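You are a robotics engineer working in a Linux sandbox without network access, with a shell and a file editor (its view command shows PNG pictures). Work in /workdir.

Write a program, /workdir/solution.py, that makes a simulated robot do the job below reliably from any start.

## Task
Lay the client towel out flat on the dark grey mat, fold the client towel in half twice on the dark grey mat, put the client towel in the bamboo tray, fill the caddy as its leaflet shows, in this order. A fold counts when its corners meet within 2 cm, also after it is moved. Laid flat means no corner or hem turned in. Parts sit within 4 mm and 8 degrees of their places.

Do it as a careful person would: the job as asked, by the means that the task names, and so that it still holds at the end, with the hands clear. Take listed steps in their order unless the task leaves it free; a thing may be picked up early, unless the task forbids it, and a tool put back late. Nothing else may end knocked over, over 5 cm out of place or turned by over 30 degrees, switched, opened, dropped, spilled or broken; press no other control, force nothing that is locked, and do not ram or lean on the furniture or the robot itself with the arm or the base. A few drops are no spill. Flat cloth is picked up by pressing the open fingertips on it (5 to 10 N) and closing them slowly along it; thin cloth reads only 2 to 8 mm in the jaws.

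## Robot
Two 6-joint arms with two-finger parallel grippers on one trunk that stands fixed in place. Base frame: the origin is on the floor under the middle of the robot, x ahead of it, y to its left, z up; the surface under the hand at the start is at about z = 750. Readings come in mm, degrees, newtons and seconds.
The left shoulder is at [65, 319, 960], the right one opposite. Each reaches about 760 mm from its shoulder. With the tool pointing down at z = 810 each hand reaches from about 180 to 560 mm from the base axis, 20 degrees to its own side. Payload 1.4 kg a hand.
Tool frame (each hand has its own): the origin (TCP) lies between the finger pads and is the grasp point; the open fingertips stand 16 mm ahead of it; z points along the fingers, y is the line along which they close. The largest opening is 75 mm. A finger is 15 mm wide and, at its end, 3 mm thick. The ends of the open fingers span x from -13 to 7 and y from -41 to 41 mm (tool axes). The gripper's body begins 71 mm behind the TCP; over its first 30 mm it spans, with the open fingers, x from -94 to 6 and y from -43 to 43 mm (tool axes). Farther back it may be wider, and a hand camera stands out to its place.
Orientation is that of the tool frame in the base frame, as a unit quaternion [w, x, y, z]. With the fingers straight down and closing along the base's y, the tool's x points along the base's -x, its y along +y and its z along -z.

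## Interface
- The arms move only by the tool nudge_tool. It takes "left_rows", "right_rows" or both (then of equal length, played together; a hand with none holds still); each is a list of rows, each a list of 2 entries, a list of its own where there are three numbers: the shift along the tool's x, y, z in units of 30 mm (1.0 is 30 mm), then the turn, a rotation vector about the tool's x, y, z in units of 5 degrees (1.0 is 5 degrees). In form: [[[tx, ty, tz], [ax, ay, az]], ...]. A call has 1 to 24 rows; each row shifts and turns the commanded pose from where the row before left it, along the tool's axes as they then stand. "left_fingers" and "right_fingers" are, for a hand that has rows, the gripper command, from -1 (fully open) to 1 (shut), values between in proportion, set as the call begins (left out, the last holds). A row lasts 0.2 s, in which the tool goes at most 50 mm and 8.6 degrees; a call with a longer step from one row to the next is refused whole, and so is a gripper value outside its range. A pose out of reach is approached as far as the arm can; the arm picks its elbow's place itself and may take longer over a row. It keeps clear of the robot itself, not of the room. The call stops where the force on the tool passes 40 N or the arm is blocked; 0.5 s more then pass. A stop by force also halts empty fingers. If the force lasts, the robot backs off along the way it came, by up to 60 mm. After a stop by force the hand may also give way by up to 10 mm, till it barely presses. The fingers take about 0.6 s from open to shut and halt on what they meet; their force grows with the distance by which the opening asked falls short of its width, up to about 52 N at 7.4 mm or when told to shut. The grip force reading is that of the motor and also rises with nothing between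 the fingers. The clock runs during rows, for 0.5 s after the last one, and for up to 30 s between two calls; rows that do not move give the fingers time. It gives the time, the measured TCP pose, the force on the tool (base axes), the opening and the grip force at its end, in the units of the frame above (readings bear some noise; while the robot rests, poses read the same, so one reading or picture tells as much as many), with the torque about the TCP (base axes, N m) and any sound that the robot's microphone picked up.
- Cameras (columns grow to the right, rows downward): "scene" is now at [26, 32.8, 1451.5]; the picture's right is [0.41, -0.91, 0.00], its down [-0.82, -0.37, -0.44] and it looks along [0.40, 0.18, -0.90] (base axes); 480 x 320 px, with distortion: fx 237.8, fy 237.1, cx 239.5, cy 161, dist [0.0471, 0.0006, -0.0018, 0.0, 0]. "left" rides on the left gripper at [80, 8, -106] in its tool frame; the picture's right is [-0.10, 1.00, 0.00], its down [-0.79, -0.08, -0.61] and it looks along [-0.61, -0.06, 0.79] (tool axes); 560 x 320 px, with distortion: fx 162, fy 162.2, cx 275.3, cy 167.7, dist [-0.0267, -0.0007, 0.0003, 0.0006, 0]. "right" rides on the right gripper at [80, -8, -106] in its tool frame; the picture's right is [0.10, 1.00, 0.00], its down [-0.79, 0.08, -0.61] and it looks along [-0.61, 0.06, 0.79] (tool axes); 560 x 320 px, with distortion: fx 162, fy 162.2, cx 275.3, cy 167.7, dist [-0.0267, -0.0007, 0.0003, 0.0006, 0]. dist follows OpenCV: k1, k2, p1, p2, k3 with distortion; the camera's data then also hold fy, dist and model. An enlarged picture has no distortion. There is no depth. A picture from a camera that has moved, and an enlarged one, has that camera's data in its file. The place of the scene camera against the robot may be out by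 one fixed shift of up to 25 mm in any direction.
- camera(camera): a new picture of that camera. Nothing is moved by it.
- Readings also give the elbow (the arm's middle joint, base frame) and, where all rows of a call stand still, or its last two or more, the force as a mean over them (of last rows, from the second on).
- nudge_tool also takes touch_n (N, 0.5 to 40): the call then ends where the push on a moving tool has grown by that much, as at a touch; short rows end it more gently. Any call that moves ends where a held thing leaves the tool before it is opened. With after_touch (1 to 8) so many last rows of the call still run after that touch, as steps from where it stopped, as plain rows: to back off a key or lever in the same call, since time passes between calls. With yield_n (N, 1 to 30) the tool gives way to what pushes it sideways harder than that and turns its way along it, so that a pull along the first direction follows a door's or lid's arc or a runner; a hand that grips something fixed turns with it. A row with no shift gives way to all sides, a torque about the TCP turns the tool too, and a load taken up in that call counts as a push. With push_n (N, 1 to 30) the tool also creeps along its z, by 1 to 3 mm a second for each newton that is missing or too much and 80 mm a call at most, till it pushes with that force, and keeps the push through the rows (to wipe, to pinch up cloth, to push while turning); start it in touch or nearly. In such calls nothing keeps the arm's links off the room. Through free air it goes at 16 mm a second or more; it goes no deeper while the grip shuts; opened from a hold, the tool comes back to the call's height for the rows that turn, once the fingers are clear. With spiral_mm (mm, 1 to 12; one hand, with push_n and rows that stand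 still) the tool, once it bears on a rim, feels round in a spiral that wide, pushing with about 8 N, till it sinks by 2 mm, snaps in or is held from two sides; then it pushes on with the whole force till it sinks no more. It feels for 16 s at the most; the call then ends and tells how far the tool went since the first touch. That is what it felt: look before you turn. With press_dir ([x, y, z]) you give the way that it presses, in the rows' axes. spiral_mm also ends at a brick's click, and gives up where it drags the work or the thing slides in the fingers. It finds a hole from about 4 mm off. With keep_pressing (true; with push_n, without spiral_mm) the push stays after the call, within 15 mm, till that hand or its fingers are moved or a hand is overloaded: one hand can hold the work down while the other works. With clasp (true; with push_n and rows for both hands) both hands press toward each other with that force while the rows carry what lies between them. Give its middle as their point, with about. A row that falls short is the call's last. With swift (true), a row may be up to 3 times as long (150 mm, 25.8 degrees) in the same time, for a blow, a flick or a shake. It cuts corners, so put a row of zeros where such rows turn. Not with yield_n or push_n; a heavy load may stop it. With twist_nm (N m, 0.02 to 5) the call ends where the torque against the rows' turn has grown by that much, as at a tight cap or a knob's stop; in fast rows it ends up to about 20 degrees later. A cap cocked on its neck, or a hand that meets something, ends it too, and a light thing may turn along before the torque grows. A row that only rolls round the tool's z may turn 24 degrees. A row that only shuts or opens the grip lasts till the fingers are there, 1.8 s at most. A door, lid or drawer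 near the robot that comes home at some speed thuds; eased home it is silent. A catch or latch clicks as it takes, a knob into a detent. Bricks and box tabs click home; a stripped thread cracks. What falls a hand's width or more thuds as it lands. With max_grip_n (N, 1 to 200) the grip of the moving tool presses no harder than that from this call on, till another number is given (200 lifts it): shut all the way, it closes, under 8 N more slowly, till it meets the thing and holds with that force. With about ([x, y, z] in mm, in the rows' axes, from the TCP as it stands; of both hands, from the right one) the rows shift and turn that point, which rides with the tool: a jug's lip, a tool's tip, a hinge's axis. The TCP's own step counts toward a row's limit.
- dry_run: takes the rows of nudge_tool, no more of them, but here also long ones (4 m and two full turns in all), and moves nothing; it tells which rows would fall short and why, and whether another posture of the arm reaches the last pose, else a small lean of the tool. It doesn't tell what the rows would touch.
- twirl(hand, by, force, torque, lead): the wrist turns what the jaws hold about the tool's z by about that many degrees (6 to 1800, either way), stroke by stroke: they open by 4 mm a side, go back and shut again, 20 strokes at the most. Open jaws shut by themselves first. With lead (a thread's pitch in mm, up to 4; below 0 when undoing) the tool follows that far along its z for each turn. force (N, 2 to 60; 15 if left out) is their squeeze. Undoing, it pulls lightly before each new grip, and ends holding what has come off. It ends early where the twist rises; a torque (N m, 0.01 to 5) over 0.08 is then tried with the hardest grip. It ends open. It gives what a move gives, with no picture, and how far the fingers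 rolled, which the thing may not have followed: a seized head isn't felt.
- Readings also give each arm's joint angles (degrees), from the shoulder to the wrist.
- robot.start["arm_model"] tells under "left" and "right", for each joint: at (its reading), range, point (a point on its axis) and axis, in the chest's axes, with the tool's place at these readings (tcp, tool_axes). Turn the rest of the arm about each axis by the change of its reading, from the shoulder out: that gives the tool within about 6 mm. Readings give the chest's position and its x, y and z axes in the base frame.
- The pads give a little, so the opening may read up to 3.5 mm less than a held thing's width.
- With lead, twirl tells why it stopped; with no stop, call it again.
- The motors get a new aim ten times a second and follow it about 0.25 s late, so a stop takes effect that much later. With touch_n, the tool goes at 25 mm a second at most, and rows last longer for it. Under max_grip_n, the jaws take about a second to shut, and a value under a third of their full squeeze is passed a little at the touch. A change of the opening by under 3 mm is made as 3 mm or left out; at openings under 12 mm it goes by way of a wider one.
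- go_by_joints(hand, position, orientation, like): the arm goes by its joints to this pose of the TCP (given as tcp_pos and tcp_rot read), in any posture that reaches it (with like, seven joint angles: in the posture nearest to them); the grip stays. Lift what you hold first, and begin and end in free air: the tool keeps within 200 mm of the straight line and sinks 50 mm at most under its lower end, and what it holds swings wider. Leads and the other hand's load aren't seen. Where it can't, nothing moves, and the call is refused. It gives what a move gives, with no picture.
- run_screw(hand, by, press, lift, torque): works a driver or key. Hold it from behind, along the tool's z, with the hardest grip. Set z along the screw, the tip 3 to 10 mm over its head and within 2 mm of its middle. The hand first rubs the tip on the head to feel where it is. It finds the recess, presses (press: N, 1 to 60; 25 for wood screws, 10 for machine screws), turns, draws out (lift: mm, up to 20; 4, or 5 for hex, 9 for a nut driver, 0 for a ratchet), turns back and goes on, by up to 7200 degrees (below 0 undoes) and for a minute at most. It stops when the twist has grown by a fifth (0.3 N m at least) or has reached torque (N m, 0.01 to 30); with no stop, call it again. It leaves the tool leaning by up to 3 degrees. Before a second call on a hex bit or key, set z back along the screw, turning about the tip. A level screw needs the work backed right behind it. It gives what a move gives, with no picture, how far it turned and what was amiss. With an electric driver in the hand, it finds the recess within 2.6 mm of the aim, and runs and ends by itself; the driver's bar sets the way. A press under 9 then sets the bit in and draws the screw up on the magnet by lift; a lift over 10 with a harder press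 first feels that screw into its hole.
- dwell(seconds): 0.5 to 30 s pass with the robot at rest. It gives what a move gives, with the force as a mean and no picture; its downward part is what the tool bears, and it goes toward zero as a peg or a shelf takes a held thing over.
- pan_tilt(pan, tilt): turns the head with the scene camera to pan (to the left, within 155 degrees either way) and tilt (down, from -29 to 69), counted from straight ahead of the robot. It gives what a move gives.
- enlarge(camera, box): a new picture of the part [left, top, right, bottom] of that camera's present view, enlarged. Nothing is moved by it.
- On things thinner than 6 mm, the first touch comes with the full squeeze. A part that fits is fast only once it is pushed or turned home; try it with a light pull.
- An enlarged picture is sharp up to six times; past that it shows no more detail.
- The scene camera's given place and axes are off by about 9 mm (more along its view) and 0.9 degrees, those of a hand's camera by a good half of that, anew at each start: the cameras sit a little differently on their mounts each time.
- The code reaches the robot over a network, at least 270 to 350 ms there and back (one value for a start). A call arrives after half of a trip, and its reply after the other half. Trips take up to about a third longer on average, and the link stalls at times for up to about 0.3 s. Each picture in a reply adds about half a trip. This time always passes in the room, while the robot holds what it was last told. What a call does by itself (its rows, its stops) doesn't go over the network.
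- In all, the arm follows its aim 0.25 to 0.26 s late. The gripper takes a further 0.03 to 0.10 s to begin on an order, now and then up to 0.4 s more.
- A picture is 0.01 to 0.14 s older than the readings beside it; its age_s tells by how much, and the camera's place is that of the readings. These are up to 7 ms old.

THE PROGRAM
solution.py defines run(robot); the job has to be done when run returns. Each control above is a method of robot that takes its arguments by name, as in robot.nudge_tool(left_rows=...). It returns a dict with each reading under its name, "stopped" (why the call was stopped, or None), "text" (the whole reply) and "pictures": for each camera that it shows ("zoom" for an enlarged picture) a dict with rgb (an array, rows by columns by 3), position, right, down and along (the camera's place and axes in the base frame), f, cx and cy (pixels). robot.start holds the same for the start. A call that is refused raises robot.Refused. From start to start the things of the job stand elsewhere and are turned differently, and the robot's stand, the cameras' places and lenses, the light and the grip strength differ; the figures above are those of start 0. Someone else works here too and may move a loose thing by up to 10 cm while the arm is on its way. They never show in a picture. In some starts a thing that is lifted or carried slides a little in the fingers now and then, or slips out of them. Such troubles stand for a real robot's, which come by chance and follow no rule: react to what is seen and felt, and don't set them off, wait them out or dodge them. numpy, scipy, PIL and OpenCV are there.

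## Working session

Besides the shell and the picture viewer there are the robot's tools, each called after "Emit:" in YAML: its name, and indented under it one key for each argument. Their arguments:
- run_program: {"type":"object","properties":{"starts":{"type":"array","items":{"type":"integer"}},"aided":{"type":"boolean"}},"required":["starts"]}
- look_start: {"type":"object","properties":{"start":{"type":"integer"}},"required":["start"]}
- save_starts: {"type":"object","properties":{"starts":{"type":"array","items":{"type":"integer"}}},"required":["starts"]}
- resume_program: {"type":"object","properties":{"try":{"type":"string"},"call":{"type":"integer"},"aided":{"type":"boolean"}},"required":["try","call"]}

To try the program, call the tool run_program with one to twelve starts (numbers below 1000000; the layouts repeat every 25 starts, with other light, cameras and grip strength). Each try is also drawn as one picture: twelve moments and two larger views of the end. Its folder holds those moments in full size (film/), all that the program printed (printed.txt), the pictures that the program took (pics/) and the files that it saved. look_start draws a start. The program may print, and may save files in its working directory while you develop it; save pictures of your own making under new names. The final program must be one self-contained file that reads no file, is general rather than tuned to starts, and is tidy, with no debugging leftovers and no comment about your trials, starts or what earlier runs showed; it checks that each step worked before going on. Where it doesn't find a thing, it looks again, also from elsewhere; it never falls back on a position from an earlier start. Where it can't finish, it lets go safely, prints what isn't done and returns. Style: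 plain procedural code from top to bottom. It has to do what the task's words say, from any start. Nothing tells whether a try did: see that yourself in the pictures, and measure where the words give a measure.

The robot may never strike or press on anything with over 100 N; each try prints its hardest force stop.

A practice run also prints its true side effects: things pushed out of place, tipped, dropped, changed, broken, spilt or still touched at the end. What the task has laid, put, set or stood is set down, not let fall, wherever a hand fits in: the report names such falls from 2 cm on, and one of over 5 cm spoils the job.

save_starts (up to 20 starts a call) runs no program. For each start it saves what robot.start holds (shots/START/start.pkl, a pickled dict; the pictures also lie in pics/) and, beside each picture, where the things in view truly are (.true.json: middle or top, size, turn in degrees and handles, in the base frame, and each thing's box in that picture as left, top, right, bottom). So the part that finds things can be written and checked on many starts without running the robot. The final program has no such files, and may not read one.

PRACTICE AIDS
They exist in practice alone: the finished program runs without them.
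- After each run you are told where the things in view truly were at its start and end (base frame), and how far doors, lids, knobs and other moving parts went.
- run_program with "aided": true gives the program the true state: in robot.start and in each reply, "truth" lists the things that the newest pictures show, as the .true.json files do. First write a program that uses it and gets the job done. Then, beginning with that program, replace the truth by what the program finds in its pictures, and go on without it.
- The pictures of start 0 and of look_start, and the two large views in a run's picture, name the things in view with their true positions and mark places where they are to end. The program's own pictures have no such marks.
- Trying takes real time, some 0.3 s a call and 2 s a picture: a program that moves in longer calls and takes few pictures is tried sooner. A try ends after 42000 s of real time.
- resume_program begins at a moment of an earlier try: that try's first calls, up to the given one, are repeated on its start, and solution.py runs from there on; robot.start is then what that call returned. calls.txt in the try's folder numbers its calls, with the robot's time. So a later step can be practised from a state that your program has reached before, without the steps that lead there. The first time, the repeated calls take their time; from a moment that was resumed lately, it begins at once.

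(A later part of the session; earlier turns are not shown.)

View /workdir/my/a.png

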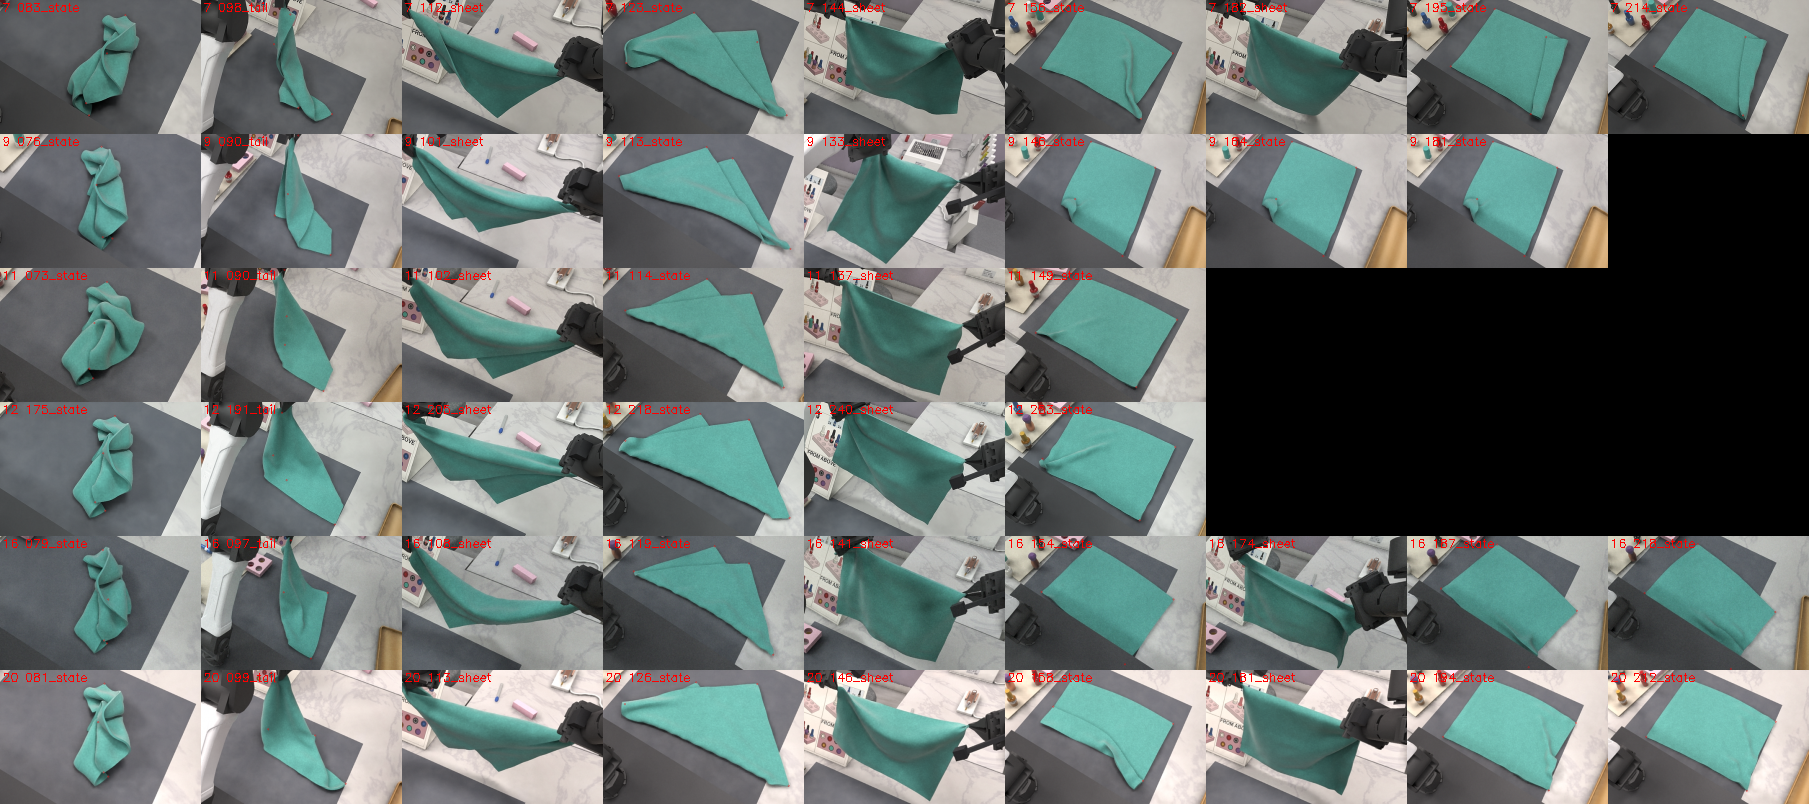

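```bash
cd /workdir && wc -l src/*.py dev/hooks.py && cat src/p1_core.py
```

```text
  198 src/p1_core.py
  335 src/p2_vision.py
  267 src/p3_motion.py
   40 src/p4_grip.py
  265 src/p5_towel.py
  226 src/p6_sight.py
  296 src/p7_parts.py
   22 src/p9_main.py
   72 dev/hooks.py
 1721 total
"""Spread and fold the client towel, lay it in the tray, then fill the manicure caddy.

Lengths are in mm, angles in degrees, poses are 4 x 4 matrices. The "world" frame is the base frame as fixed by
the mat in the scene camera. The arms' readings differ from it; that difference is learnt from the hand cameras.
"""
from itertools import combinations

import cv2
import numpy as np
from scipy.ndimage import gaussian_filter1d, maximum_filter1d, minimum_filter1d
from scipy.optimize import least_squares
from scipy.spatial.transform import Rotation

TABLE_Z = 750.0
BOARD_Z = 758.0
TRAY_Z = 763.5  # where its rounded rim shows as an edge
CADDY_Z = 782.0
HOLE_Z = 764.0
TRAVEL_Z = 900.0
CARRY_Z = 935.0
MAT_SIZE = (390, 470)
TRAY_SIZE = (270, 220)
BOARD_SIZE = (320, 200)
CADDY_SIZE = (184, 98)
HOLE_RADIUS = 15.4
HOLES = np.array([[-69, 24], [-23, 24], [23, 24], [69, 24], [-50, -24], [0, -24], [50, -24]], float)

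SIDE = {"left": 1, "right": -1}
JOINT_RANGE = np.array([[-148, 173], [-88, 118], [2, 175], [-88, 88], [2, 178], [-118, 118]], float)
UPPER_ARM, FOREARM, WRIST_LINK = 264.0, 252.3, 74.1
FINGER = ((16, -8, 3), (-15, -30, 9), (-42, -52, 18), (-71, -94, 30))  # along the tool: z, rear edge x, thickness
UP = np.array([0.0, 0.0, 1.0])

S = {}  # all that is known about the robot and the room


class Failed(Exception):
    """A step could not be done."""


# ---------------------------------------------------------------- geometry

def unit(v):
    v = np.asarray(v, float)
    return v / (np.linalg.norm(v, axis=-1, keepdims=True) + 1e-12)


def length(v):
    return np.linalg.norm(v, axis=-1)


def heading(v):
    return np.degrees(np.arctan2(v[1], v[0]))


def direction(angle):
    return np.array([np.cos(np.radians(angle)), np.sin(np.radians(angle))])


def wrap(angle):
    return (angle + 180) % 360 - 180


def at_height(xy, z):
    xy = np.asarray(xy, float)[..., :2]
    return np.concatenate([xy, np.full(xy.shape[:-1] + (1,), float(z))], -1)


def turn(vector):
    return cv2.Rodrigues(np.radians(np.asarray(vector, float)))[0]


def turn_vector(R):
    return Rotation.from_matrix(R).as_rotvec(degrees=True)


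def pose(position, R=None):
    T = np.eye(4)
    T[:3, 3] = position
    if R is not None:
        T[:3, :3] = R
    return T


def flat_pose(place, z):
    return pose([place[0], place[1], z], turn([0, 0, place[2]]))


def tool_pose(position, yaw, pitch=0.0, roll=0.0):
    """Fingers down and the camera facing along yaw; pitch swings the fingertips forward."""
    return pose(position, turn([0, 0, yaw]) @ np.diag([-1.0, 1, -1]) @ turn([0, -pitch, 0]) @ turn([roll, 0, 0]))


def apply(T, points):
    return np.asarray(points, float) @ T[:3, :3].T + T[:3, 3]


def shifted(T, by):
    return pose(T[:3, 3] + by, T[:3, :3])


def offset(T, change):
    """T shifted by change[:3] and turned about its own origin by change[3:], both in the base's axes."""
    return pose(T[:3, 3] + change[:3], turn(change[3:6]) @ T[:3, :3])


def difference(A, B):
    """The change that takes A to B."""
    return np.r_[B[:3, 3] - A[:3, 3], turn_vector(B[:3, :3] @ A[:3, :3].T)]


# ---------------------------------------------------------------- the arms and the errors of their readings

def solve_arm(hand, T):
    """Joint angles for a tool pose, the room left to their limits (negative: out of reach) and the links' frames."""
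    side, R = SIDE[hand], T[:3, :3]
    foot = np.array([60.0, 300 * side, 960])
    wrist = T[:3, 3] - R @ [44.3, 0, 166.3]
    out = unit((wrist - foot) * [1, 1, 0])
    across = np.array([-out[1], out[0], 0])
    link = unit(R[:, 2] - across * (R[:, 2] @ across))
    link_angle = np.arctan2(link @ out, link[2]) % (2 * np.pi)
    level = out * link[2] - UP * (link @ out)
    shoulder, knuckle = foot + 20 * out, wrist - WRIST_LINK * link
    span = length(knuckle - shoulder)
    bend = np.arccos(np.clip((span ** 2 - UPPER_ARM ** 2 - FOREARM ** 2) / (2 * UPPER_ARM * FOREARM), -1, 1))
    lean = (np.arctan2((knuckle - shoulder) @ out, (knuckle - shoulder)[2])
            - np.arctan2(FOREARM * np.sin(bend), UPPER_ARM + FOREARM * np.cos(bend)))
    swing = np.arccos(np.clip(-side * R[:, 2] @ across, -1, 1))
    spin = side * np.arctan2(level @ R[:, 1], level @ R[:, 0])
    joints = np.degrees([-side * np.arctan2(out[1], out[0]), lean, bend, link_angle - lean - bend, swing, spin])
    joints += [0, 0, 13.76, -13.76, 0, 0]
    room = min((joints - JOINT_RANGE[:, 0]).min(), (JOINT_RANGE[:, 1] - joints).min(), UPPER_ARM + FOREARM - span)
    elbow = shoulder + UPPER_ARM * (out * np.sin(lean) + UP * np.cos(lean))
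    frames = [(foot, np.array([[1.0, 0, 0], [0, 0, -1], [0, 1, 0]]))]
    for origin, angle in ((shoulder, 0), (elbow, lean), (knuckle, lean + bend)):
        frames.append((origin, np.c_[out, across, UP] @ turn([0, np.degrees(angle), 0])))
    frames += [(wrist, np.c_[link, level, across]), (wrist, R[:, [1, 2, 0]])]
    return joints, room, frames


def error_terms(hand, T):
    """How a typical flaw of each link would displace the tool at the read pose T (each joint turns about y)."""
    joints, _, frames = solve_arm(hand, T)
    blocks = []
    for (origin, R), shift, tilt, zero in zip(frames, (20, 3, 3, 3, 2, 2), (1, .5, .5, .5, .5, .8), (2, 1.5, 1.5, 3, 2, 2)):
        axes = R * [tilt, zero, tilt]
        lever = np.radians(np.cross(axes.T, T[:3, 3] - origin).T)
        blocks.append(np.block([[R * shift, lever], [np.zeros((3, 3)), axes]]))
    return joints, np.hstack(blocks)


def error_covariance(a, b):
    nearness = np.exp(-0.5 * np.sum(((a[0] - b[0]) / [30, 30, 40, 40, 40, 90]) ** 2))
    play = np.array([.6, .6, .4, .12, .12, .15]) * (a is b)
    return a[1] @ b[1].T + np.diag(nearness * np.array([2, 2, 2, .25, .25, .25]) ** 2 + play ** 2)


def learn_error(hand, T, weights, values):
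    """Add a sighting: at the read pose T, weights @ error = values, with noise of unit size."""
    seen = S["sightings"][hand]
    seen.append((error_terms(hand, T), weights, values))
    K = np.block([[wa @ error_covariance(a, b) @ wb.T for b, wb, _ in seen] for a, wa, _ in seen])
    S["error_fit"][hand] = np.linalg.inv(K + np.eye(len(K))), np.concatenate([v for _, _, v in seen])


def expected_error(hand, T):
    """Mean and covariance of the change from the read pose T to the pose in the world."""
    here, seen = error_terms(hand, T), S["sightings"][hand]
    if not seen:
        return np.zeros(6), error_covariance(here, here)
    inverse, values = S["error_fit"][hand]
    k = np.hstack([error_covariance(here, there) @ weights.T for there, weights, _ in seen])
    gain = k @ inverse
    return gain @ values, error_covariance(here, here) - gain @ k.T


def to_world(hand, T):
    return offset(T, expected_error(hand, T)[0])


def to_reading(hand, T):
    guess = offset(T, -expected_error(hand, T)[0])
    return offset(T, -expected_error(hand, guess)[0])


def read_pose(hand):
    w, x, y, z = S["reply"][hand + "_tcp_rot"]
    return pose(S["reply"][hand + "_tcp_pos"], Rotation.from_quat([x, y, z, w]).as_matrix())


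def hand_pose(hand):
    return to_world(hand, read_pose(hand))


def opening(hand):
    return S["reply"][hand + "_width"]
```

```bash
cd /workdir && cat src/p2_vision.py
```

```text
# ---------------------------------------------------------------- pictures

def given_pose(picture):
    U, _, V = np.linalg.svd(np.c_[picture["right"], picture["down"], picture["along"]])
    return pose(picture["position"], U @ V)


def prepare(camera, picture):
    """Add the camera's pose in the world and the colours relative to the table top to a picture."""
    view = dict(picture, camera=camera)
    if camera == "scene":
        view["pose"] = S["scene_fix"] @ given_pose(picture)
    else:
        view["reading"] = given_pose(picture) @ np.linalg.inv(S["given_mount"][camera])
        view["pose"] = to_world(camera, view["reading"]) @ S["mount"][camera]
    view["image"] = cv2.GaussianBlur(picture["rgb"].astype(np.float32), (0, 0), 0.8)
    if camera not in S["white"]:
        x, y = np.meshgrid(np.arange(250, 750, 8), np.arange(-350, 350, 8))
        colours = sample(view["image"], project(view, at_height(np.c_[x.ravel(), y.ravel()], TABLE_Z)))
        colours = colours[colours.min(1) > 0.7 * colours.max(1)]
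        level = colours.sum(1) / np.percentile(colours.sum(1), 93)
        S["white"][camera] = np.median(colours[level > 0.75], 0)
        if S["white"][camera].max() > 240:  # overexposed: go by the mat
            S["white"][camera] = np.median(colours[(level > 0.35) & (level < 0.75)], 0) / [.505, .53, .568]
    view["image"] /= S["white"][camera]
    view["bare"] = view["image"].copy()
    if camera != "scene":
        view["image"][gripper_mask(view)] = np.nan
    return view


def gripper_mask(view):
    """The pixels of a hand's picture that its own gripper covers."""
    half = opening(view["camera"]) / 2
    parts = [[[x, y, z] for x, z in ((10, -69), (10, -110), (-94, -69), (-94, -170)) for y in (-46, 46)]]
    for sign in (1, -1):
        parts += [[[x, sign * (half + y), z] for z, back, thick in FINGER[k:k + 2] for x in (7.5, back) for y in (-1.5, thick + 1.5)]
                  for k in range(len(FINGER) - 1)]
    mask = np.zeros(view["rgb"].shape[:2], np.uint8)
    for part in parts:
        cv2.fillConvexPoly(mask, cv2.convexHull(project(view, part, S["mount"][view["camera"]]).astype(np.int32)), 1)
    return cv2.dilate(mask, np.ones((3, 3), np.uint8)) > 0


def project(view, points, camera_pose=None):
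    T = view["pose"] if camera_pose is None else camera_pose
    local = (np.asarray(points, float) - T[:3, 3]) @ T[:3, :3]
    flat = local[..., :2] / np.maximum(local[..., 2:], 1.0)
    if view.get("dist") is not None:
        k1, k2, p1, p2 = view["dist"][:4]
        x, y = np.clip(flat[..., 0], -3, 3), np.clip(flat[..., 1], -3, 3)
        r2 = np.minimum(x * x + y * y, 7.0)
        skew = np.stack([2 * p1 * x * y + p2 * (r2 + 2 * x * x), p1 * (r2 + 2 * y * y) + 2 * p2 * x * y], -1)
        flat = flat * (1 + k1 * r2 + k2 * r2 * r2)[..., None] + skew
    return flat * [view["f"], view.get("fy", view["f"])] + [view["cx"], view["cy"]]


def rays(view, pixels):
    """Directions through pixels, in the camera's own axes."""
    K = np.array([[view["f"], 0, view["cx"]], [0, view.get("fy", view["f"]), view["cy"]], [0, 0, 1]])
    dist = np.zeros(5) if view.get("dist") is None else np.asarray(view["dist"], float)
    flat = cv2.undistortPoints(np.asarray(pixels, float).reshape(-1, 1, 2), K, dist)
    return at_height(flat.reshape(np.shape(pixels)), 1)


def on_plane(view, pixels, z):
    eye, ways = view["pose"][:3, 3], rays(view, pixels) @ view["pose"][:3, :3].T
    return eye + ways * (z - eye[2]) / ways[..., 2:]


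def sample(image, pixels):
    """The image's values at the pixels; NaN outside of it."""
    grid = np.clip(pixels, -9999, 9999).astype(np.float32).reshape(len(pixels), -1, 2)
    values = cv2.remap(np.asarray(image, np.float32), grid, None, cv2.INTER_LINEAR, borderValue=(np.nan,) * 4)
    return values.reshape(np.shape(pixels)[:-1] + np.shape(image)[2:])


def hue_saturation_value(colours):
    flat = np.nan_to_num(np.asarray(colours, np.float32)).reshape(-1, 1, 3)
    return np.moveaxis(cv2.cvtColor(flat, cv2.COLOR_RGB2HSV).reshape(np.shape(colours)), -1, 0)


def has_colour(colours, name):
    hue, spread, saturations, values = COLOURS[name]
    h, s, v = hue_saturation_value(colours)
    return (abs(wrap(h - hue)) <= spread) & (s >= saturations[0]) & (s <= saturations[1]) & (v > values[0]) & (v < values[1])


def shows(view, colours, name):
    """Like has_colour, but allows for the caddy's top being burnt out in a bright picture."""
    burnt = (name == "caddy") & (np.nan_to_num(colours[..., 0]) * S["white"][view["camera"]][0] > 247)
    return has_colour(colours, name) | burnt


COLOURS = {  # hue, its spread, range of saturation, range of brightness
    "mat": (0, 180, (0, .3), (.22, .72)),
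    "table": (0, 180, (0, .13), (.68, 9)),
    "caddy": (335, 28, (.1, .42), (.85, 9)),
    "pink": (340, 35, (.08, .55), (.15, 9)),
    "tray": (33, 16, (.3, .9), (.25, 9)),
    "towel": (168, 22, (.22, 1), (.1, 9)),
    "board": (48, 30, (.05, .25), (.65, 9)),
    "white": (0, 180, (0, .15), (.55, 9)),
    "grey": (0, 180, (0, .2), (.18, 9)),
    "red": (355, 14, (.5, 1), (.15, 9)),
    "black": (0, 180, (0, .45), (0, .33)),
    "blue": (215, 16, (.35, 1), (.15, 9)),
    "amber": (38, 13, (.48, 1), (.2, 9)),
    "copper": (18, 14, (.25, .7), (.2, 9)),
    "purple": (283, 24, (.22, .75), (.15, 9)),
}


def biggest_patch(mask):
    count, labels, stats, _ = cv2.connectedComponentsWithStats(mask.astype(np.uint8))
    return labels == 1 + np.argmax(stats[1:, cv2.CC_STAT_AREA]) if count > 1 else labels > 0


def rectangle_rim(size, spacing, inset):
    """Points along the sides of a rectangle, with their outward normals."""
    points, normals = [], []
    for axis in (0, 1):
        for sign in (1, -1):
            for t in np.arange(inset - size[1 - axis] / 2, size[1 - axis] / 2 - inset + 1e-6, spacing):
                normals.append(sign * np.eye(3)[axis])
                points.append(normals[-1] * size[axis] / 2 + t * np.eye(3)[1 - axis])
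    return np.array(points), np.array(normals)


def rim_of(name):
    """The edges of a flat thing in its own frame, with outward normals, and the height at which they lie."""
    if name == "mat":
        return rectangle_rim(MAT_SIZE, 7, 10) + (TABLE_Z,)
    if name == "tray":
        return rectangle_rim(TRAY_SIZE, 7, 15) + (TRAY_Z,)
    if name == "board":
        return rectangle_rim(BOARD_SIZE, 7, 5) + (BOARD_Z,)
    points, normals = rectangle_rim(CADDY_SIZE, 6, 5)
    ring = at_height(direction(np.arange(0, 360, 15)).T, 0)
    holes = at_height(HOLES, 0)[:, None] + HOLE_RADIUS * ring
    return np.vstack([points, *holes]), np.vstack([normals] + [-ring] * len(HOLES)), CADDY_Z


RIMS = {name: rim_of(name) for name in ("mat", "tray", "caddy", "board")}


def search_flat(view, name, yaws, cell, band):
    """Search the table for a flat thing by its outline. Gives (x, y, yaw) and the share of the outline that fits."""
    points, normals, z = RIMS[name]
    xs, ys = np.arange(150, 680, cell), np.arange(-560, 900, cell)
    ground = at_height(np.stack(np.meshgrid(xs, ys, indexing="ij"), -1), z)
    mask = shows(view, sample(view["image"], project(view, ground)), name).astype(np.float32)
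    mask = cv2.GaussianBlur(mask, (0, 0), 0.5 * band / cell)
    half = int((length(points).max() + band) / cell) + 2
    best = (None, -1.0)
    for yaw in yaws:
        kernel = np.zeros((2 * half + 1, 2 * half + 1), np.float32)
        for sign in (1, -1):
            cells = np.round((points - sign * band * normals) @ turn([0, 0, yaw]).T / cell).astype(int) + half
            np.add.at(kernel, (cells[:, 0], cells[:, 1]), sign / len(points))
        score = cv2.filter2D(mask, -1, kernel, borderType=cv2.BORDER_REPLICATE)
        i, j = np.unravel_index(np.argmax(score), score.shape)
        if score[i, j] > best[1]:
            best = np.array([xs[i], ys[j], yaw], float), score[i, j]
    return best


def frame_of(name, place):
    """A flat thing's place is (x, y, yaw), a part's place is its pose."""
    return flat_pose(place, RIMS[name][2]) if name in RIMS else place


def find_edges(view, camera_pose, name, place, reach):
    """Look across a thing's expected edges for the real ones: points in its own frame, their pixels and normals."""
    T = frame_of(name, place)
    eye = apply(np.linalg.inv(T), camera_pose[:3, 3])
    points, normals = RIMS[name][:2] if name in RIMS else silhouette(name, eye)
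    tangents = np.cross(UP if name in RIMS else unit(eye - points), normals)
    pixels, ahead, outside = (project(view, apply(T, p), camera_pose) for p in (points, points + tangents, points + normals))
    across = unit((ahead - pixels)[:, ::-1] * [1, -1])
    across *= np.sign(np.sum(across * (outside - pixels), 1))[:, None]
    steps = np.arange(-reach - 3, reach + 3.1, 0.5)
    colours = sample(view["image"], pixels[:, None] + across[:, None] * steps[:, None])
    inner, outer = colours[:, :-12], colours[:, 12:]
    fits = np.isfinite((inner + outer)[..., 0])
    if name in RIMS:
        fits &= shows(view, inner, name)
    elif name not in ("base coat", "top coat"):
        fits &= ~has_colour(outer, PARTS[name][2])
    if name == "mat":
        fits &= has_colour(outer, "table")
        if view["camera"] != "scene":  # the side next to the board is too easily mixed up with the board's edge
            fits &= (normals @ T[:3, :3].T @ unit(at_height(S["caddy"] - place, 0)) < 0.7)[:, None]
    wall_shows = (np.sum(normals * (eye - points), 1) > 0)[:, None]
    if name in ("tray", "board"):
        fits &= ~wall_shows & ~has_colour(outer, name)
    if name == "caddy":
        fits &= ~wall_shows | has_colour(outer, "pink")
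    slope = np.nan_to_num(length(colours[:, 7:-5] - colours[:, 5:-7]))
    rows, peak = np.arange(len(points)), np.clip(np.argmax(slope * fits, 1), 2, slope.shape[1] - 3)
    before, top, after = slope[rows, peak - 2], slope[rows, peak], slope[rows, peak + 2]
    found = fits[rows, peak] & (top > (0.015 if name in ("base coat", "board") else 0.05)) & (top >= before) & (top >= after)
    along = steps[6:-6][peak] + 0.5 * (before - after) / np.minimum(before - 2 * top + after, -1e-6)
    return points[found], (pixels + across * along[:, None])[found], across[found]


def fit_edges(views, setting, covariance, reaches, start=None):
    """Find the change that lays things' edges on those in pictures taken from one place.

    setting(change) gives the camera's pose and the things' places. Returns the change, the linear equations
    that the pictures set for it (weights, values) and the number of edge points that fit, for each thing."""
    spread = np.linalg.cholesky(covariance)
    state = np.zeros(len(spread)) if start is None else np.linalg.solve(spread, start)

    def misfits(state, edges):
        camera_pose, places = setting(spread @ state)
        return [np.sum((project(view, apply(frame_of(name, places[name]), points), camera_pose) - pixels) * across, 1)
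                for view, name, (points, pixels, across) in edges]

    for reach in reaches:
        camera_pose, places = setting(spread @ state)
        edges = [(view, name, find_edges(view, camera_pose, name, places[name], reach)) for view in views for name in places]
        for tolerance in np.array([.6, .4, .25, .15]) * reach:
            errors = np.concatenate(misfits(state, edges))
            slopes = np.array([np.concatenate(misfits(state + step, edges)) - errors
                               for step in np.eye(len(state)) * 1e-3]).T * 1e3
            trust = 1 / (1 + (errors / tolerance) ** 2) / max(1.5, 0.5 * reach)
            weights, values = slopes * trust[:, None], (slopes @ state - errors) * trust
            state = np.linalg.solve(weights.T @ weights + np.eye(len(state)), weights.T @ values)
    counts = dict.fromkeys(places, 0)
    for (_, name, _), errors in zip(edges, misfits(state, edges)):
        counts[name] += int(np.sum(abs(errors) < 0.8))
    Q, R = np.linalg.qr(weights)
    return spread @ state, (R @ np.linalg.inv(spread), Q.T @ values), counts


def match_regions(view, mean, covariance):
    """Roughly find the arm's error: the table's regions must fall on pixels of their own colour."""
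    hand, spread = view["camera"], np.linalg.cholesky(covariance)
    masks = {name: shows(view, view["image"], name) for name in S["regions"]}
    known = np.any(list(masks.values()), 0)
    gaps = {name: cv2.distanceTransform((known & ~mask).astype(np.uint8), cv2.DIST_L2, 5) for name, mask in masks.items()}

    def misfit(state):
        camera_pose = offset(view["reading"], mean + spread @ state) @ S["mount"][hand]
        return np.concatenate([state] + [np.nan_to_num(sample(gaps[name], project(view, points, camera_pose)))
                                         for name, points in S["regions"].items()])

    state = np.zeros(6)
    for tolerance in np.geomspace(25, 2, 30):
        errors = misfit(state)
        slopes = np.array([np.clip(misfit(state + step) - misfit(state - step), -4, 4) for step in np.eye(6) * 0.05]).T * 10
        trust = 1 / (1 + (errors / tolerance) ** 2)
        state -= np.linalg.lstsq(slopes * trust[:, None], errors * trust, rcond=None)[0]
    return spread @ state


def locate_hand(views):
    """Fix the pose of a hand's pictures by the flat things in them, and learn the arm's error from that."""
    hand, reading = views[0]["camera"], views[0]["reading"]
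    mean, covariance = expected_error(hand, reading)
    rough = match_regions(views[0], mean, covariance) if np.trace(covariance[:3, :3]) > 50 else np.zeros(6)

    def setting(change):
        return offset(reading, mean + change) @ S["mount"][hand], {name: S[name] for name in RIMS if name in S["regions"]}

    change, (weights, values), counts = fit_edges(views, setting, 4 * covariance, (7, 5, 4, 3), rough)
    note("locate", hand, mean, rough, change, counts, int(change @ np.linalg.solve(covariance, change)))  # dev
    if sum(counts.values()) < 30 or change @ np.linalg.solve(covariance, change) > 60:
        note("   rejected")  # dev
        return False
    learn_error(hand, reading, weights, values + weights @ mean)
    for view in views:
        view["pose"] = setting(change)[0]
    return True


def fit_scene_camera(views):
    """Correct the scene camera's pose by the known shapes of the mat, the caddy and the tray."""
    def setting(change):
        return offset(views[0]["pose"], change), {"mat": S["mat"], "caddy": S["caddy"] + change[6:9], "tray": S["tray"] + change[9:]}

    doubts = np.diag([20, 20, 20, 1, 1, 1.5, 10, 10, 3, 10, 10, 3])
    change, _, counts = fit_edges(views, setting, doubts ** 2, (12, 9, 6, 4, 3, 3))
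    note("scene", change, counts)  # dev
    if counts["mat"] < 50 or counts["caddy"] < 100 or counts["tray"] < 25:
        return False
    camera_pose, places = setting(change)
    S.update(places, scene_fix=camera_pose @ np.linalg.inv(given_pose(views[0])))
    for view in views:
        view["pose"] = camera_pose
    return True


def map_regions(view):
    """Keep points of the mat, the bare table, the tray and the caddy, as the scene camera sees them."""
    S["regions"] = {}
    for name, around, size, z, spacing in (("mat", "mat", MAT_SIZE, TABLE_Z, 16), ("tray", "tray", TRAY_SIZE, TRAY_Z, 12),
                                           ("table", "mat", np.add(MAT_SIZE, 56), TABLE_Z, 8),
                                           ("caddy", "caddy", CADDY_SIZE, CADDY_Z, 6)):
        x, y = np.meshgrid(*(np.linspace(3 - side / 2, side / 2 - 3, int(side / spacing)) for side in size))
        points = apply(flat_pose(S[around], z), at_height(np.c_[x.ravel(), y.ravel()], 0))
        S["regions"][name] = points[shows(view, sample(view["image"], project(view, points)), name)]


def fit_camera_mount(view, width):
    """Find where a hand's camera really sits from the two fingertips in its picture."""
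    hand = view["camera"]
    mount = S["given_mount"][hand]
    tips = np.array([[5.0, sign * (width / 2 + 1.6), 15.0] for sign in (-1, 1)])
    expected = project(view, tips, mount)
    sideways = unit(expected[1] - expected[0])
    grey = cv2.GaussianBlur(view["bare"].max(2), (0, 0), 1.0)
    found = []
    for tip, pixel in zip(tips, expected):
        seeds = project(view, [tip + [-3, y + 5 * np.sign(tip[1]), -35] for y in range(-15, 16, 3)], mount)
        seeds = np.clip(seeds, 8, np.array(grey.shape[::-1]) - 9).astype(int)
        shade, u, v = min((grey[v - 8:v + 9, u - 8:u + 9].mean(), u, v) for u, v in seeds)
        dark = (grey < 0.5 * shade + 0.24).astype(np.uint8)
        _, labels = cv2.connectedComponents(cv2.morphologyEx(dark, cv2.MORPH_OPEN, np.ones((3, 3), np.uint8)))
        finger = np.argwhere((labels == labels[v, u]) & (labels > 0))[:, ::-1]
        finger = finger[length(finger - pixel) < 0.2 * view["f"]]
        if len(finger) < 50:
            return None
        depth = finger @ [-sideways[1], sideways[0]]
        found.append(finger[depth < depth.min() + 0.014 * view["f"]].mean(0))

    def misfit(change):
        return np.r_[(project(view, tips, offset(mount, change)) - found).ravel(), change / [8, 8, 8, .4, .4, .4]]

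    fit = least_squares(misfit, np.zeros(6))
    note("mount", hand, width, fit.x, round(fit.cost, 1))  # dev
    return offset(mount, fit.x) if fit.cost < 12 else None
```

```bash
cd /workdir && cat src/p3_motion.py src/p4_grip.py
```

```text
# ---------------------------------------------------------------- moving the arms

def act(control, **arguments):
    reply = getattr(S["robot"], control)(**arguments)
    if "left_tcp_pos" in reply:
        S["reply"] = reply
    record(control, arguments, reply)  # dev
    return reply


def outward(hand, position):
    """The heading from an arm's foot to a position."""
    return heading(np.asarray(position)[:2] - [60, 300 * SIDE[hand]])


def leaning_pose(point, yaw, lean=(0, 0), ahead=0.0):
    """The tool turned to yaw, its fingertips swung towards the vector lean; point lies ahead of the TCP."""
    R = turn([lean[1], -lean[0], 0]) @ tool_pose(UP, yaw)[:3, :3]
    return pose(point - ahead * R[:, 2], R)


def yaw_and_lean(hand, T):
    """The reverse of leaning_pose, with the yaw counted as the wrist has to turn."""
    lean = unit(T[:2, 2]) * np.degrees(np.arccos(np.clip(-T[2, 2], -1, 1)))
    out = outward(hand, T[:3, 3])
    return np.r_[out + wrap(heading(-turn([-lean[1], lean[0], 0]) @ T[:3, 0]) - out), lean]


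def blend(hand, A, B, share):
    angles = (1 - share) * yaw_and_lean(hand, A) + share * yaw_and_lean(hand, B)
    return leaning_pose((1 - share) * A[:3, 3] + share * B[:3, 3], angles[0], angles[1:])


def in_reach(hand, T, margin=3.0):
    return solve_arm(hand, to_reading(hand, T))[1] > margin


def lean_until(hand, T, good):
    """T, leaning outward about the fingertips as far as it takes to become good."""
    yaw, *lean = yaw_and_lean(hand, T)
    tip = apply(T, [0, 0, 16])
    out = outward(hand, tip)
    for extra in range(85):
        T = leaning_pose(tip, np.clip(yaw, out - 125 + extra, out + 125 - extra), lean + extra * direction(out), 16)
        if good(T):
            return T
    raise Failed("the %s arm cannot reach that far" % hand)


def eased(hand, T):
    error = expected_error(hand, T)[0]
    return lean_until(hand, T, lambda P: solve_arm(hand, offset(P, -error))[1] > 3)


def plan_rows(paths, step, soft):
    """The commanded poses, row by row, that take the hands through their poses in the world together."""
    aims = {hand: [S["aim"][hand]] for hand in paths}
    for goals in zip(*paths.values()):
        legs = {hand: (aims[hand][-1], offset(to_reading(hand, T), S["trim"][hand])) for hand, T in zip(paths, goals)}
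        count = int(max(max(length(B[:3, 3] - A[:3, 3]) / step, length(yaw_and_lean(hand, B) - yaw_and_lean(hand, A)) / 5.5)
                        for hand, (A, B) in legs.items())) + 1
        for hand, (A, B) in legs.items():
            aims[hand] += [lean_until(hand, blend(hand, A, B, (k + 1) / count), lambda T: solve_arm(hand, T)[1] > -0.5)
                           for k in range(count)]
    last = max(length(poses[-1][:3, 3] - poses[-2][:3, 3]) for poses in aims.values())
    while soft and last > 0.8:
        last /= 2
        for hand, poses in aims.items():
            poses.insert(-1, blend(hand, poses[-2], poses[-1], 0.5))
    return aims


def move(paths, step=30, hold=0, width=None, soft=False, **options):
    """Take one or both hands through poses in the world, if soft with a slow end. Returns whether they met a touch."""
    paths = {hand: path if isinstance(path, list) else [path] for hand, path in paths.items()}
    aims = {hand: poses + poses[-1:] * hold for hand, poses in plan_rows(paths, step, soft).items()}
    S["goal"].update({hand: path[-1] for hand, path in paths.items()})
    for first in range(0, min(map(len, aims.values())) - 1, 24):
        arguments = dict(options)
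        for hand in aims:
            part = aims[hand][first:first + 25]
            steps = [np.linalg.inv(A) @ B for A, B in zip(part, part[1:])]
            arguments[hand + "_rows"] = [[(D[:3, 3] / 30).tolist(), (turn_vector(D[:3, :3]) / 5).tolist()] for D in steps]
            if width is not None:
                arguments[hand + "_fingers"] = float(1 - width / 37.5)
        reply = act("nudge_tool", **arguments)
        for hand in aims:
            part = aims[hand][first:first + 25]
            S["aim"][hand] = part[-1]
            if reply["stopped"] or "push_n" in options or "out of reach" in reply["text"]:
                follow_stop(hand, part)
        if reply["stopped"]:
            if "as much as was asked" not in reply["stopped"] and "spiral_mm" not in options:
                raise Failed("a move was stopped: " + reply["stopped"])
            return True
    return False


def follow_stop(hand, aims):
    """Work out where the commanded pose has ended up when a call did not simply play its rows."""
    here = read_pose(hand)
    near = min((blend(hand, A, B, share) for A, B in zip(aims, aims[1:]) for share in (0, .25, .5, .75, 1)),
               key=lambda T: length(difference(T, here)))
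    S["aim"][hand] = shifted(near, UP * (here[2, 3] - near[2, 3]))
    S["goal"][hand] = to_world(hand, offset(S["aim"][hand], -S["trim"][hand]))
    S["adrift"][hand] = True


def shift(hands, by, **options):
    return move({hand: shifted(S["goal"][hand], by) for hand in hands}, **options)


def settle(hands, tolerance=1.5, tries=3):
    """Trim the commands until the soft joints have really brought the hands to their goals."""
    for _ in range(tries):
        misses = {hand: difference(hand_pose(hand), S["goal"][hand]) for hand in hands}
        off = [hand for hand in hands if length(misses[hand][:3]) > tolerance or length(misses[hand][3:]) > 1.5 * tolerance]
        if not off:
            return
        for hand in off:
            S["trim"][hand] = np.clip(S["trim"][hand] + 0.9 * misses[hand], -TRIM_LIMIT, TRIM_LIMIT)
        shift(off, 0, hold=1)


def steady(hand):
    """Give a far stretched arm time to stop swinging."""
    for _ in range(3 if S["reply"][hand + "_joint angles"][3] < 72 else 0):
        before = read_pose(hand)
        act("dwell", seconds=0.5)
        if length(difference(before, read_pose(hand))[:3]) < 0.4:
            return
        note("      swinging", difference(before, read_pose(hand))[:3], S["reply"][hand + "_joint angles"])  # dev


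def come_down(hand, T, point, tolerance):
    """Bring a point of the tool exactly to its place. The same run-in is repeated, so that friction acts the same each time."""
    for gain in (1, 0.7, 0.5, 0):
        if S["goal"][hand][2, 3] < T[2, 3] + 8:
            move({hand: shifted(T, 12 * UP)}, step=7)
        move({hand: [shifted(T, z * UP) for z in (8, 4, 0)]}, step=14, soft=True)
        steady(hand)
        miss = apply(T, point) - apply(hand_pose(hand), point)
        note("   come", -miss, true_miss())  # dev
        if length(miss * [1, 1, 0.5]) < tolerance:
            return
        if length(miss) > 14:
            raise Failed("something is in the %s hand's way" % hand)
        S["trim"][hand] = np.clip(S["trim"][hand] + gain * difference(hand_pose(hand), T), -TRIM_LIMIT, TRIM_LIMIT)


def travel(hand, T, width=None, z=TRAVEL_Z):
    """Bring a hand to a pose over everything that stands on the table: up, across and down."""
    start = S["goal"][hand]
    S["trim"][hand] = np.zeros(6)
    if start[2, 3] < z - 1:
        move({hand: raised(hand, start, z)})
    if S["adrift"][hand]:
        x, y, z, w = Rotation.from_matrix(S["aim"][hand][:3, :3]).as_quat()
        act("go_by_joints", hand=hand, position=S["aim"][hand][:3, 3].tolist(), orientation=[w, x, y, z],
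            like=S["reply"][hand + "_joint angles"])
        S["adrift"][hand] = False
    start, above = S["goal"][hand], raised(hand, T, z)
    foot, path = np.array([60, 300 * SIDE[hand]]), []
    for share in np.linspace(0, 1, 2 + int(abs(outward(hand, above[:3, 3]) - outward(hand, start[:3, 3])) / 25))[1:]:
        angle, radius = ((1 - share) * a + share * b for a, b in ([outward(hand, P[:3, 3]) for P in (start, above)],
                                                                  [length(P[:2, 3] - foot) for P in (start, above)]))
        path.append(blend(hand, start, above, share))
        path[-1][:2, 3] = foot + radius * direction(angle)
    move({hand: [eased(hand, P) for P in path + [T]]}, step=42, width=width, soft=True)


def raised(hand, T, z):
    return eased(hand, shifted(T, UP * max(0, z - T[2, 3])))


def drawn_back(T, z):
    """T drawn back along the fingers to a height, so that the hand's camera has T's place in view."""
    rise = max(0, z - T[2, 3])
    back = -T[:2, 2] * rise / max(-T[2, 2], 0.3)
    return shifted(T, at_height(unit(back) * min(length(back), 70), rise))


def park(hands=("right", "left")):
    """Take the hands out of the scene camera's view of the table."""
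    for hand in hands:
        if length(difference(S["goal"][hand], PARKED[hand])) > 5:
            travel(hand, PARKED[hand])


TRIM_LIMIT = np.array([15, 15, 15, 3, 3, 3])
PARKED = {"left": tool_pose([60, 620, 980], 90), "right": tool_pose([290, -330, 980], 0)}


# ---------------------------------------------------------------- looking

def look(camera):
    if camera != "scene":
        steady(camera)
    view = prepare(camera, act("camera", camera=camera)["pictures"][camera])
    keep(view)  # dev
    return view


def zoom(view, points, least=0):
    """An enlarged picture of the part of a view that holds the points."""
    size = np.array(view["rgb"].shape[1::-1])
    pixels = np.clip(project(view, np.reshape(points, (-1, 3))), 0, size)
    half = size / 2 * np.clip(max((np.ptp(pixels, axis=0) / size).max(), least / size[0]), 1 / 6, 1)
    middle = np.clip((pixels.min(0) + pixels.max(0)) / 2, half, size - half)
    reply = act("enlarge", camera=view["camera"], box=[int(v) for v in np.r_[middle - half, middle + half]])
    close = prepare(view["camera"], reply["pictures"]["zoom"])
    keep(close)  # dev
    return close


def box_around(name, margin):
    points, _, z = RIMS[name]
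    return apply(flat_pose(S[name], z), at_height(SQUARE * (points[:, :2].max(0) + margin), 0))


SQUARE = np.array([[-1.0, -1], [1, -1], [1, 1], [-1, 1]])


def survey_table():
    """Find the mat, the tray and the caddy with the scene camera, and correct that camera by them."""
    park()
    for pan, tilt in ((32, 56), (24, 52), (40, 58), (30, 62)):
        act("pan_tilt", pan=pan, tilt=tilt)
        view, scores = look("scene"), []
        for name, yaws, cell, band in (("mat", range(-10, 11), 3, 8), ("tray", range(-90, 90, 3), 3, 6),
                                       ("caddy", range(-180, 180, 4), 2.5, 5)):
            S[name], score = search_flat(view, name, yaws, cell, band)
            scores.append(score)
        note("survey", S["mat"], S["tray"], S["caddy"], np.array(scores) * 100)  # dev
        if min(scores) > 0.2 and fit_scene_camera([zoom(view, box_around(name, 25)) for name in ("mat", "tray", "caddy")]):
            map_regions(prepare("scene", view))
            return
    raise Failed("the mat, the tray and the caddy were not all found")


def find_again(view, name):
    """Follow the tray or the caddy to where it now stands, with the scene camera."""
    place, score = search_flat(view, name, S[name][2] + np.arange(-60, 61, 4), 2.5, 5)
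    note("again", name, S[name], place, score)  # dev
    if score < 0.15:
        raise Failed("the %s is not in sight" % name)
    S[name] = place
    close = zoom(view, box_around(name, 25))
    S[name] = place + fit_edges([close], lambda change: (close["pose"], {name: place + change}),
                                np.diag([5.0, 5, 3]) ** 2, (9, 6, 4, 3))[0]


def calibrate_hand(hand, stations):
    """Take pictures from several poses over the mat to learn the camera's seat and the arm's errors."""
    views, mounts = [], []
    for x, y, z, yaw, pitch in stations:
        travel(hand, tool_pose([x, y, z], yaw, pitch), width=75)
        views.append(look(hand))
        mounts.append(fit_camera_mount(zoom(views[-1], hand_pose(hand)[:3, 3], least=170), opening(hand)))
    changes = [difference(S["given_mount"][hand], mount) for mount in mounts if mount is not None]
    if changes:
        S["mount"][hand] = offset(S["given_mount"][hand], np.median(changes, 0))
        for view in views:
            locate_hand([prepare(hand, view)])
    if len(S["sightings"][hand]) < 2:
        raise Failed("the %s hand could not be located" % hand)

# ---------------------------------------------------------------- room for the gripper

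def gripper_points(width):
    """Points all over the fingers, the gripper's body, its camera and the wrist, in the tool's frame."""
    levels, backs, thicknesses = np.array(FINGER, float)[::-1].T
    points = [[x, sign * (width / 2 + y), z] for z in range(16, -72, -8) for sign in (1, -1)
              for x in np.linspace(7, np.interp(z, levels, backs), 3 + (16 - z) // 12) for y in (0, np.interp(z, levels, thicknesses))]
    points += [[x, y, z] for x in range(-94, 7, 20) for y in range(-45, 46, 18) for z in (-71, -100, -130)]
    points += [[x, y, z] for x, z in ((50, -120), (77, -108), (90, -101), (103, -116)) for y in (-19, 0, 19)]
    points += [[*(80 * direction(angle) - [44, 0]), z] for angle in range(0, 360, 20) for z in (-155, -225)]
    return np.array(points)


def obstacles(but=()):
    """All that a hand must not touch, apart from the table: boxes (pose, half sizes), cylinders (pose, radius and half height)."""
    solids = [("stand", pose([0, 0, 800]), [168, 420, 93]),
              ("board", flat_pose(S["board"], BOARD_Z - 8), [BOARD_SIZE[0] / 2, BOARD_SIZE[1] / 2, 8]),
              ("caddy", flat_pose(S["caddy"], CADDY_Z - 16), [CADDY_SIZE[0] / 2, CADDY_SIZE[1] / 2, 16])]
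    for side in np.array([[1, 0], [-1, 0], [0, 1], [0, -1]]):
        middle = at_height(side * TRAY_SIZE / 2 - 3 * side, 0)
        solids.append(("tray", flat_pose(S["tray"], TABLE_Z + 10) @ pose(middle), [*np.where(side, 3, np.divide(TRAY_SIZE, 2)), 10]))
    for name, T in S["parts"].items():
        heights, radii = PROFILES[PARTS[name][0]]
        for low, high, radius in ((0, heights[4], radii[:4].max()), (heights[4], heights[-1], radii[4:].max())):
            solids.append((name, T @ pose(UP * (low + high) / 2), [radius, (high - low) / 2]))
    if S["heap"] is not None:
        middle, size, angle = cv2.minAreaRect(S["heap"].astype(np.float32))
        solids.append(("towel", flat_pose([*middle, angle], TABLE_Z), [size[0] / 2 - 10, size[1] / 2 - 10, 60]))
    return [(T, half) for name, T, half in solids if name not in but]


def clearance(points, solids):
    """The least distance of the points from the solids, negative inside."""
    least = np.inf
    for T, half in solids:
        local = (points - T[:3, 3]) @ T[:3, :3]
        gap = abs(local if len(half) == 3 else np.stack([length(local[..., :2]), local[..., 2]], -1)) - half
        least = np.minimum(least, (length(np.maximum(gap, 0)) + np.minimum(gap.max(-1), 0)).min(-1))
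    return least
```

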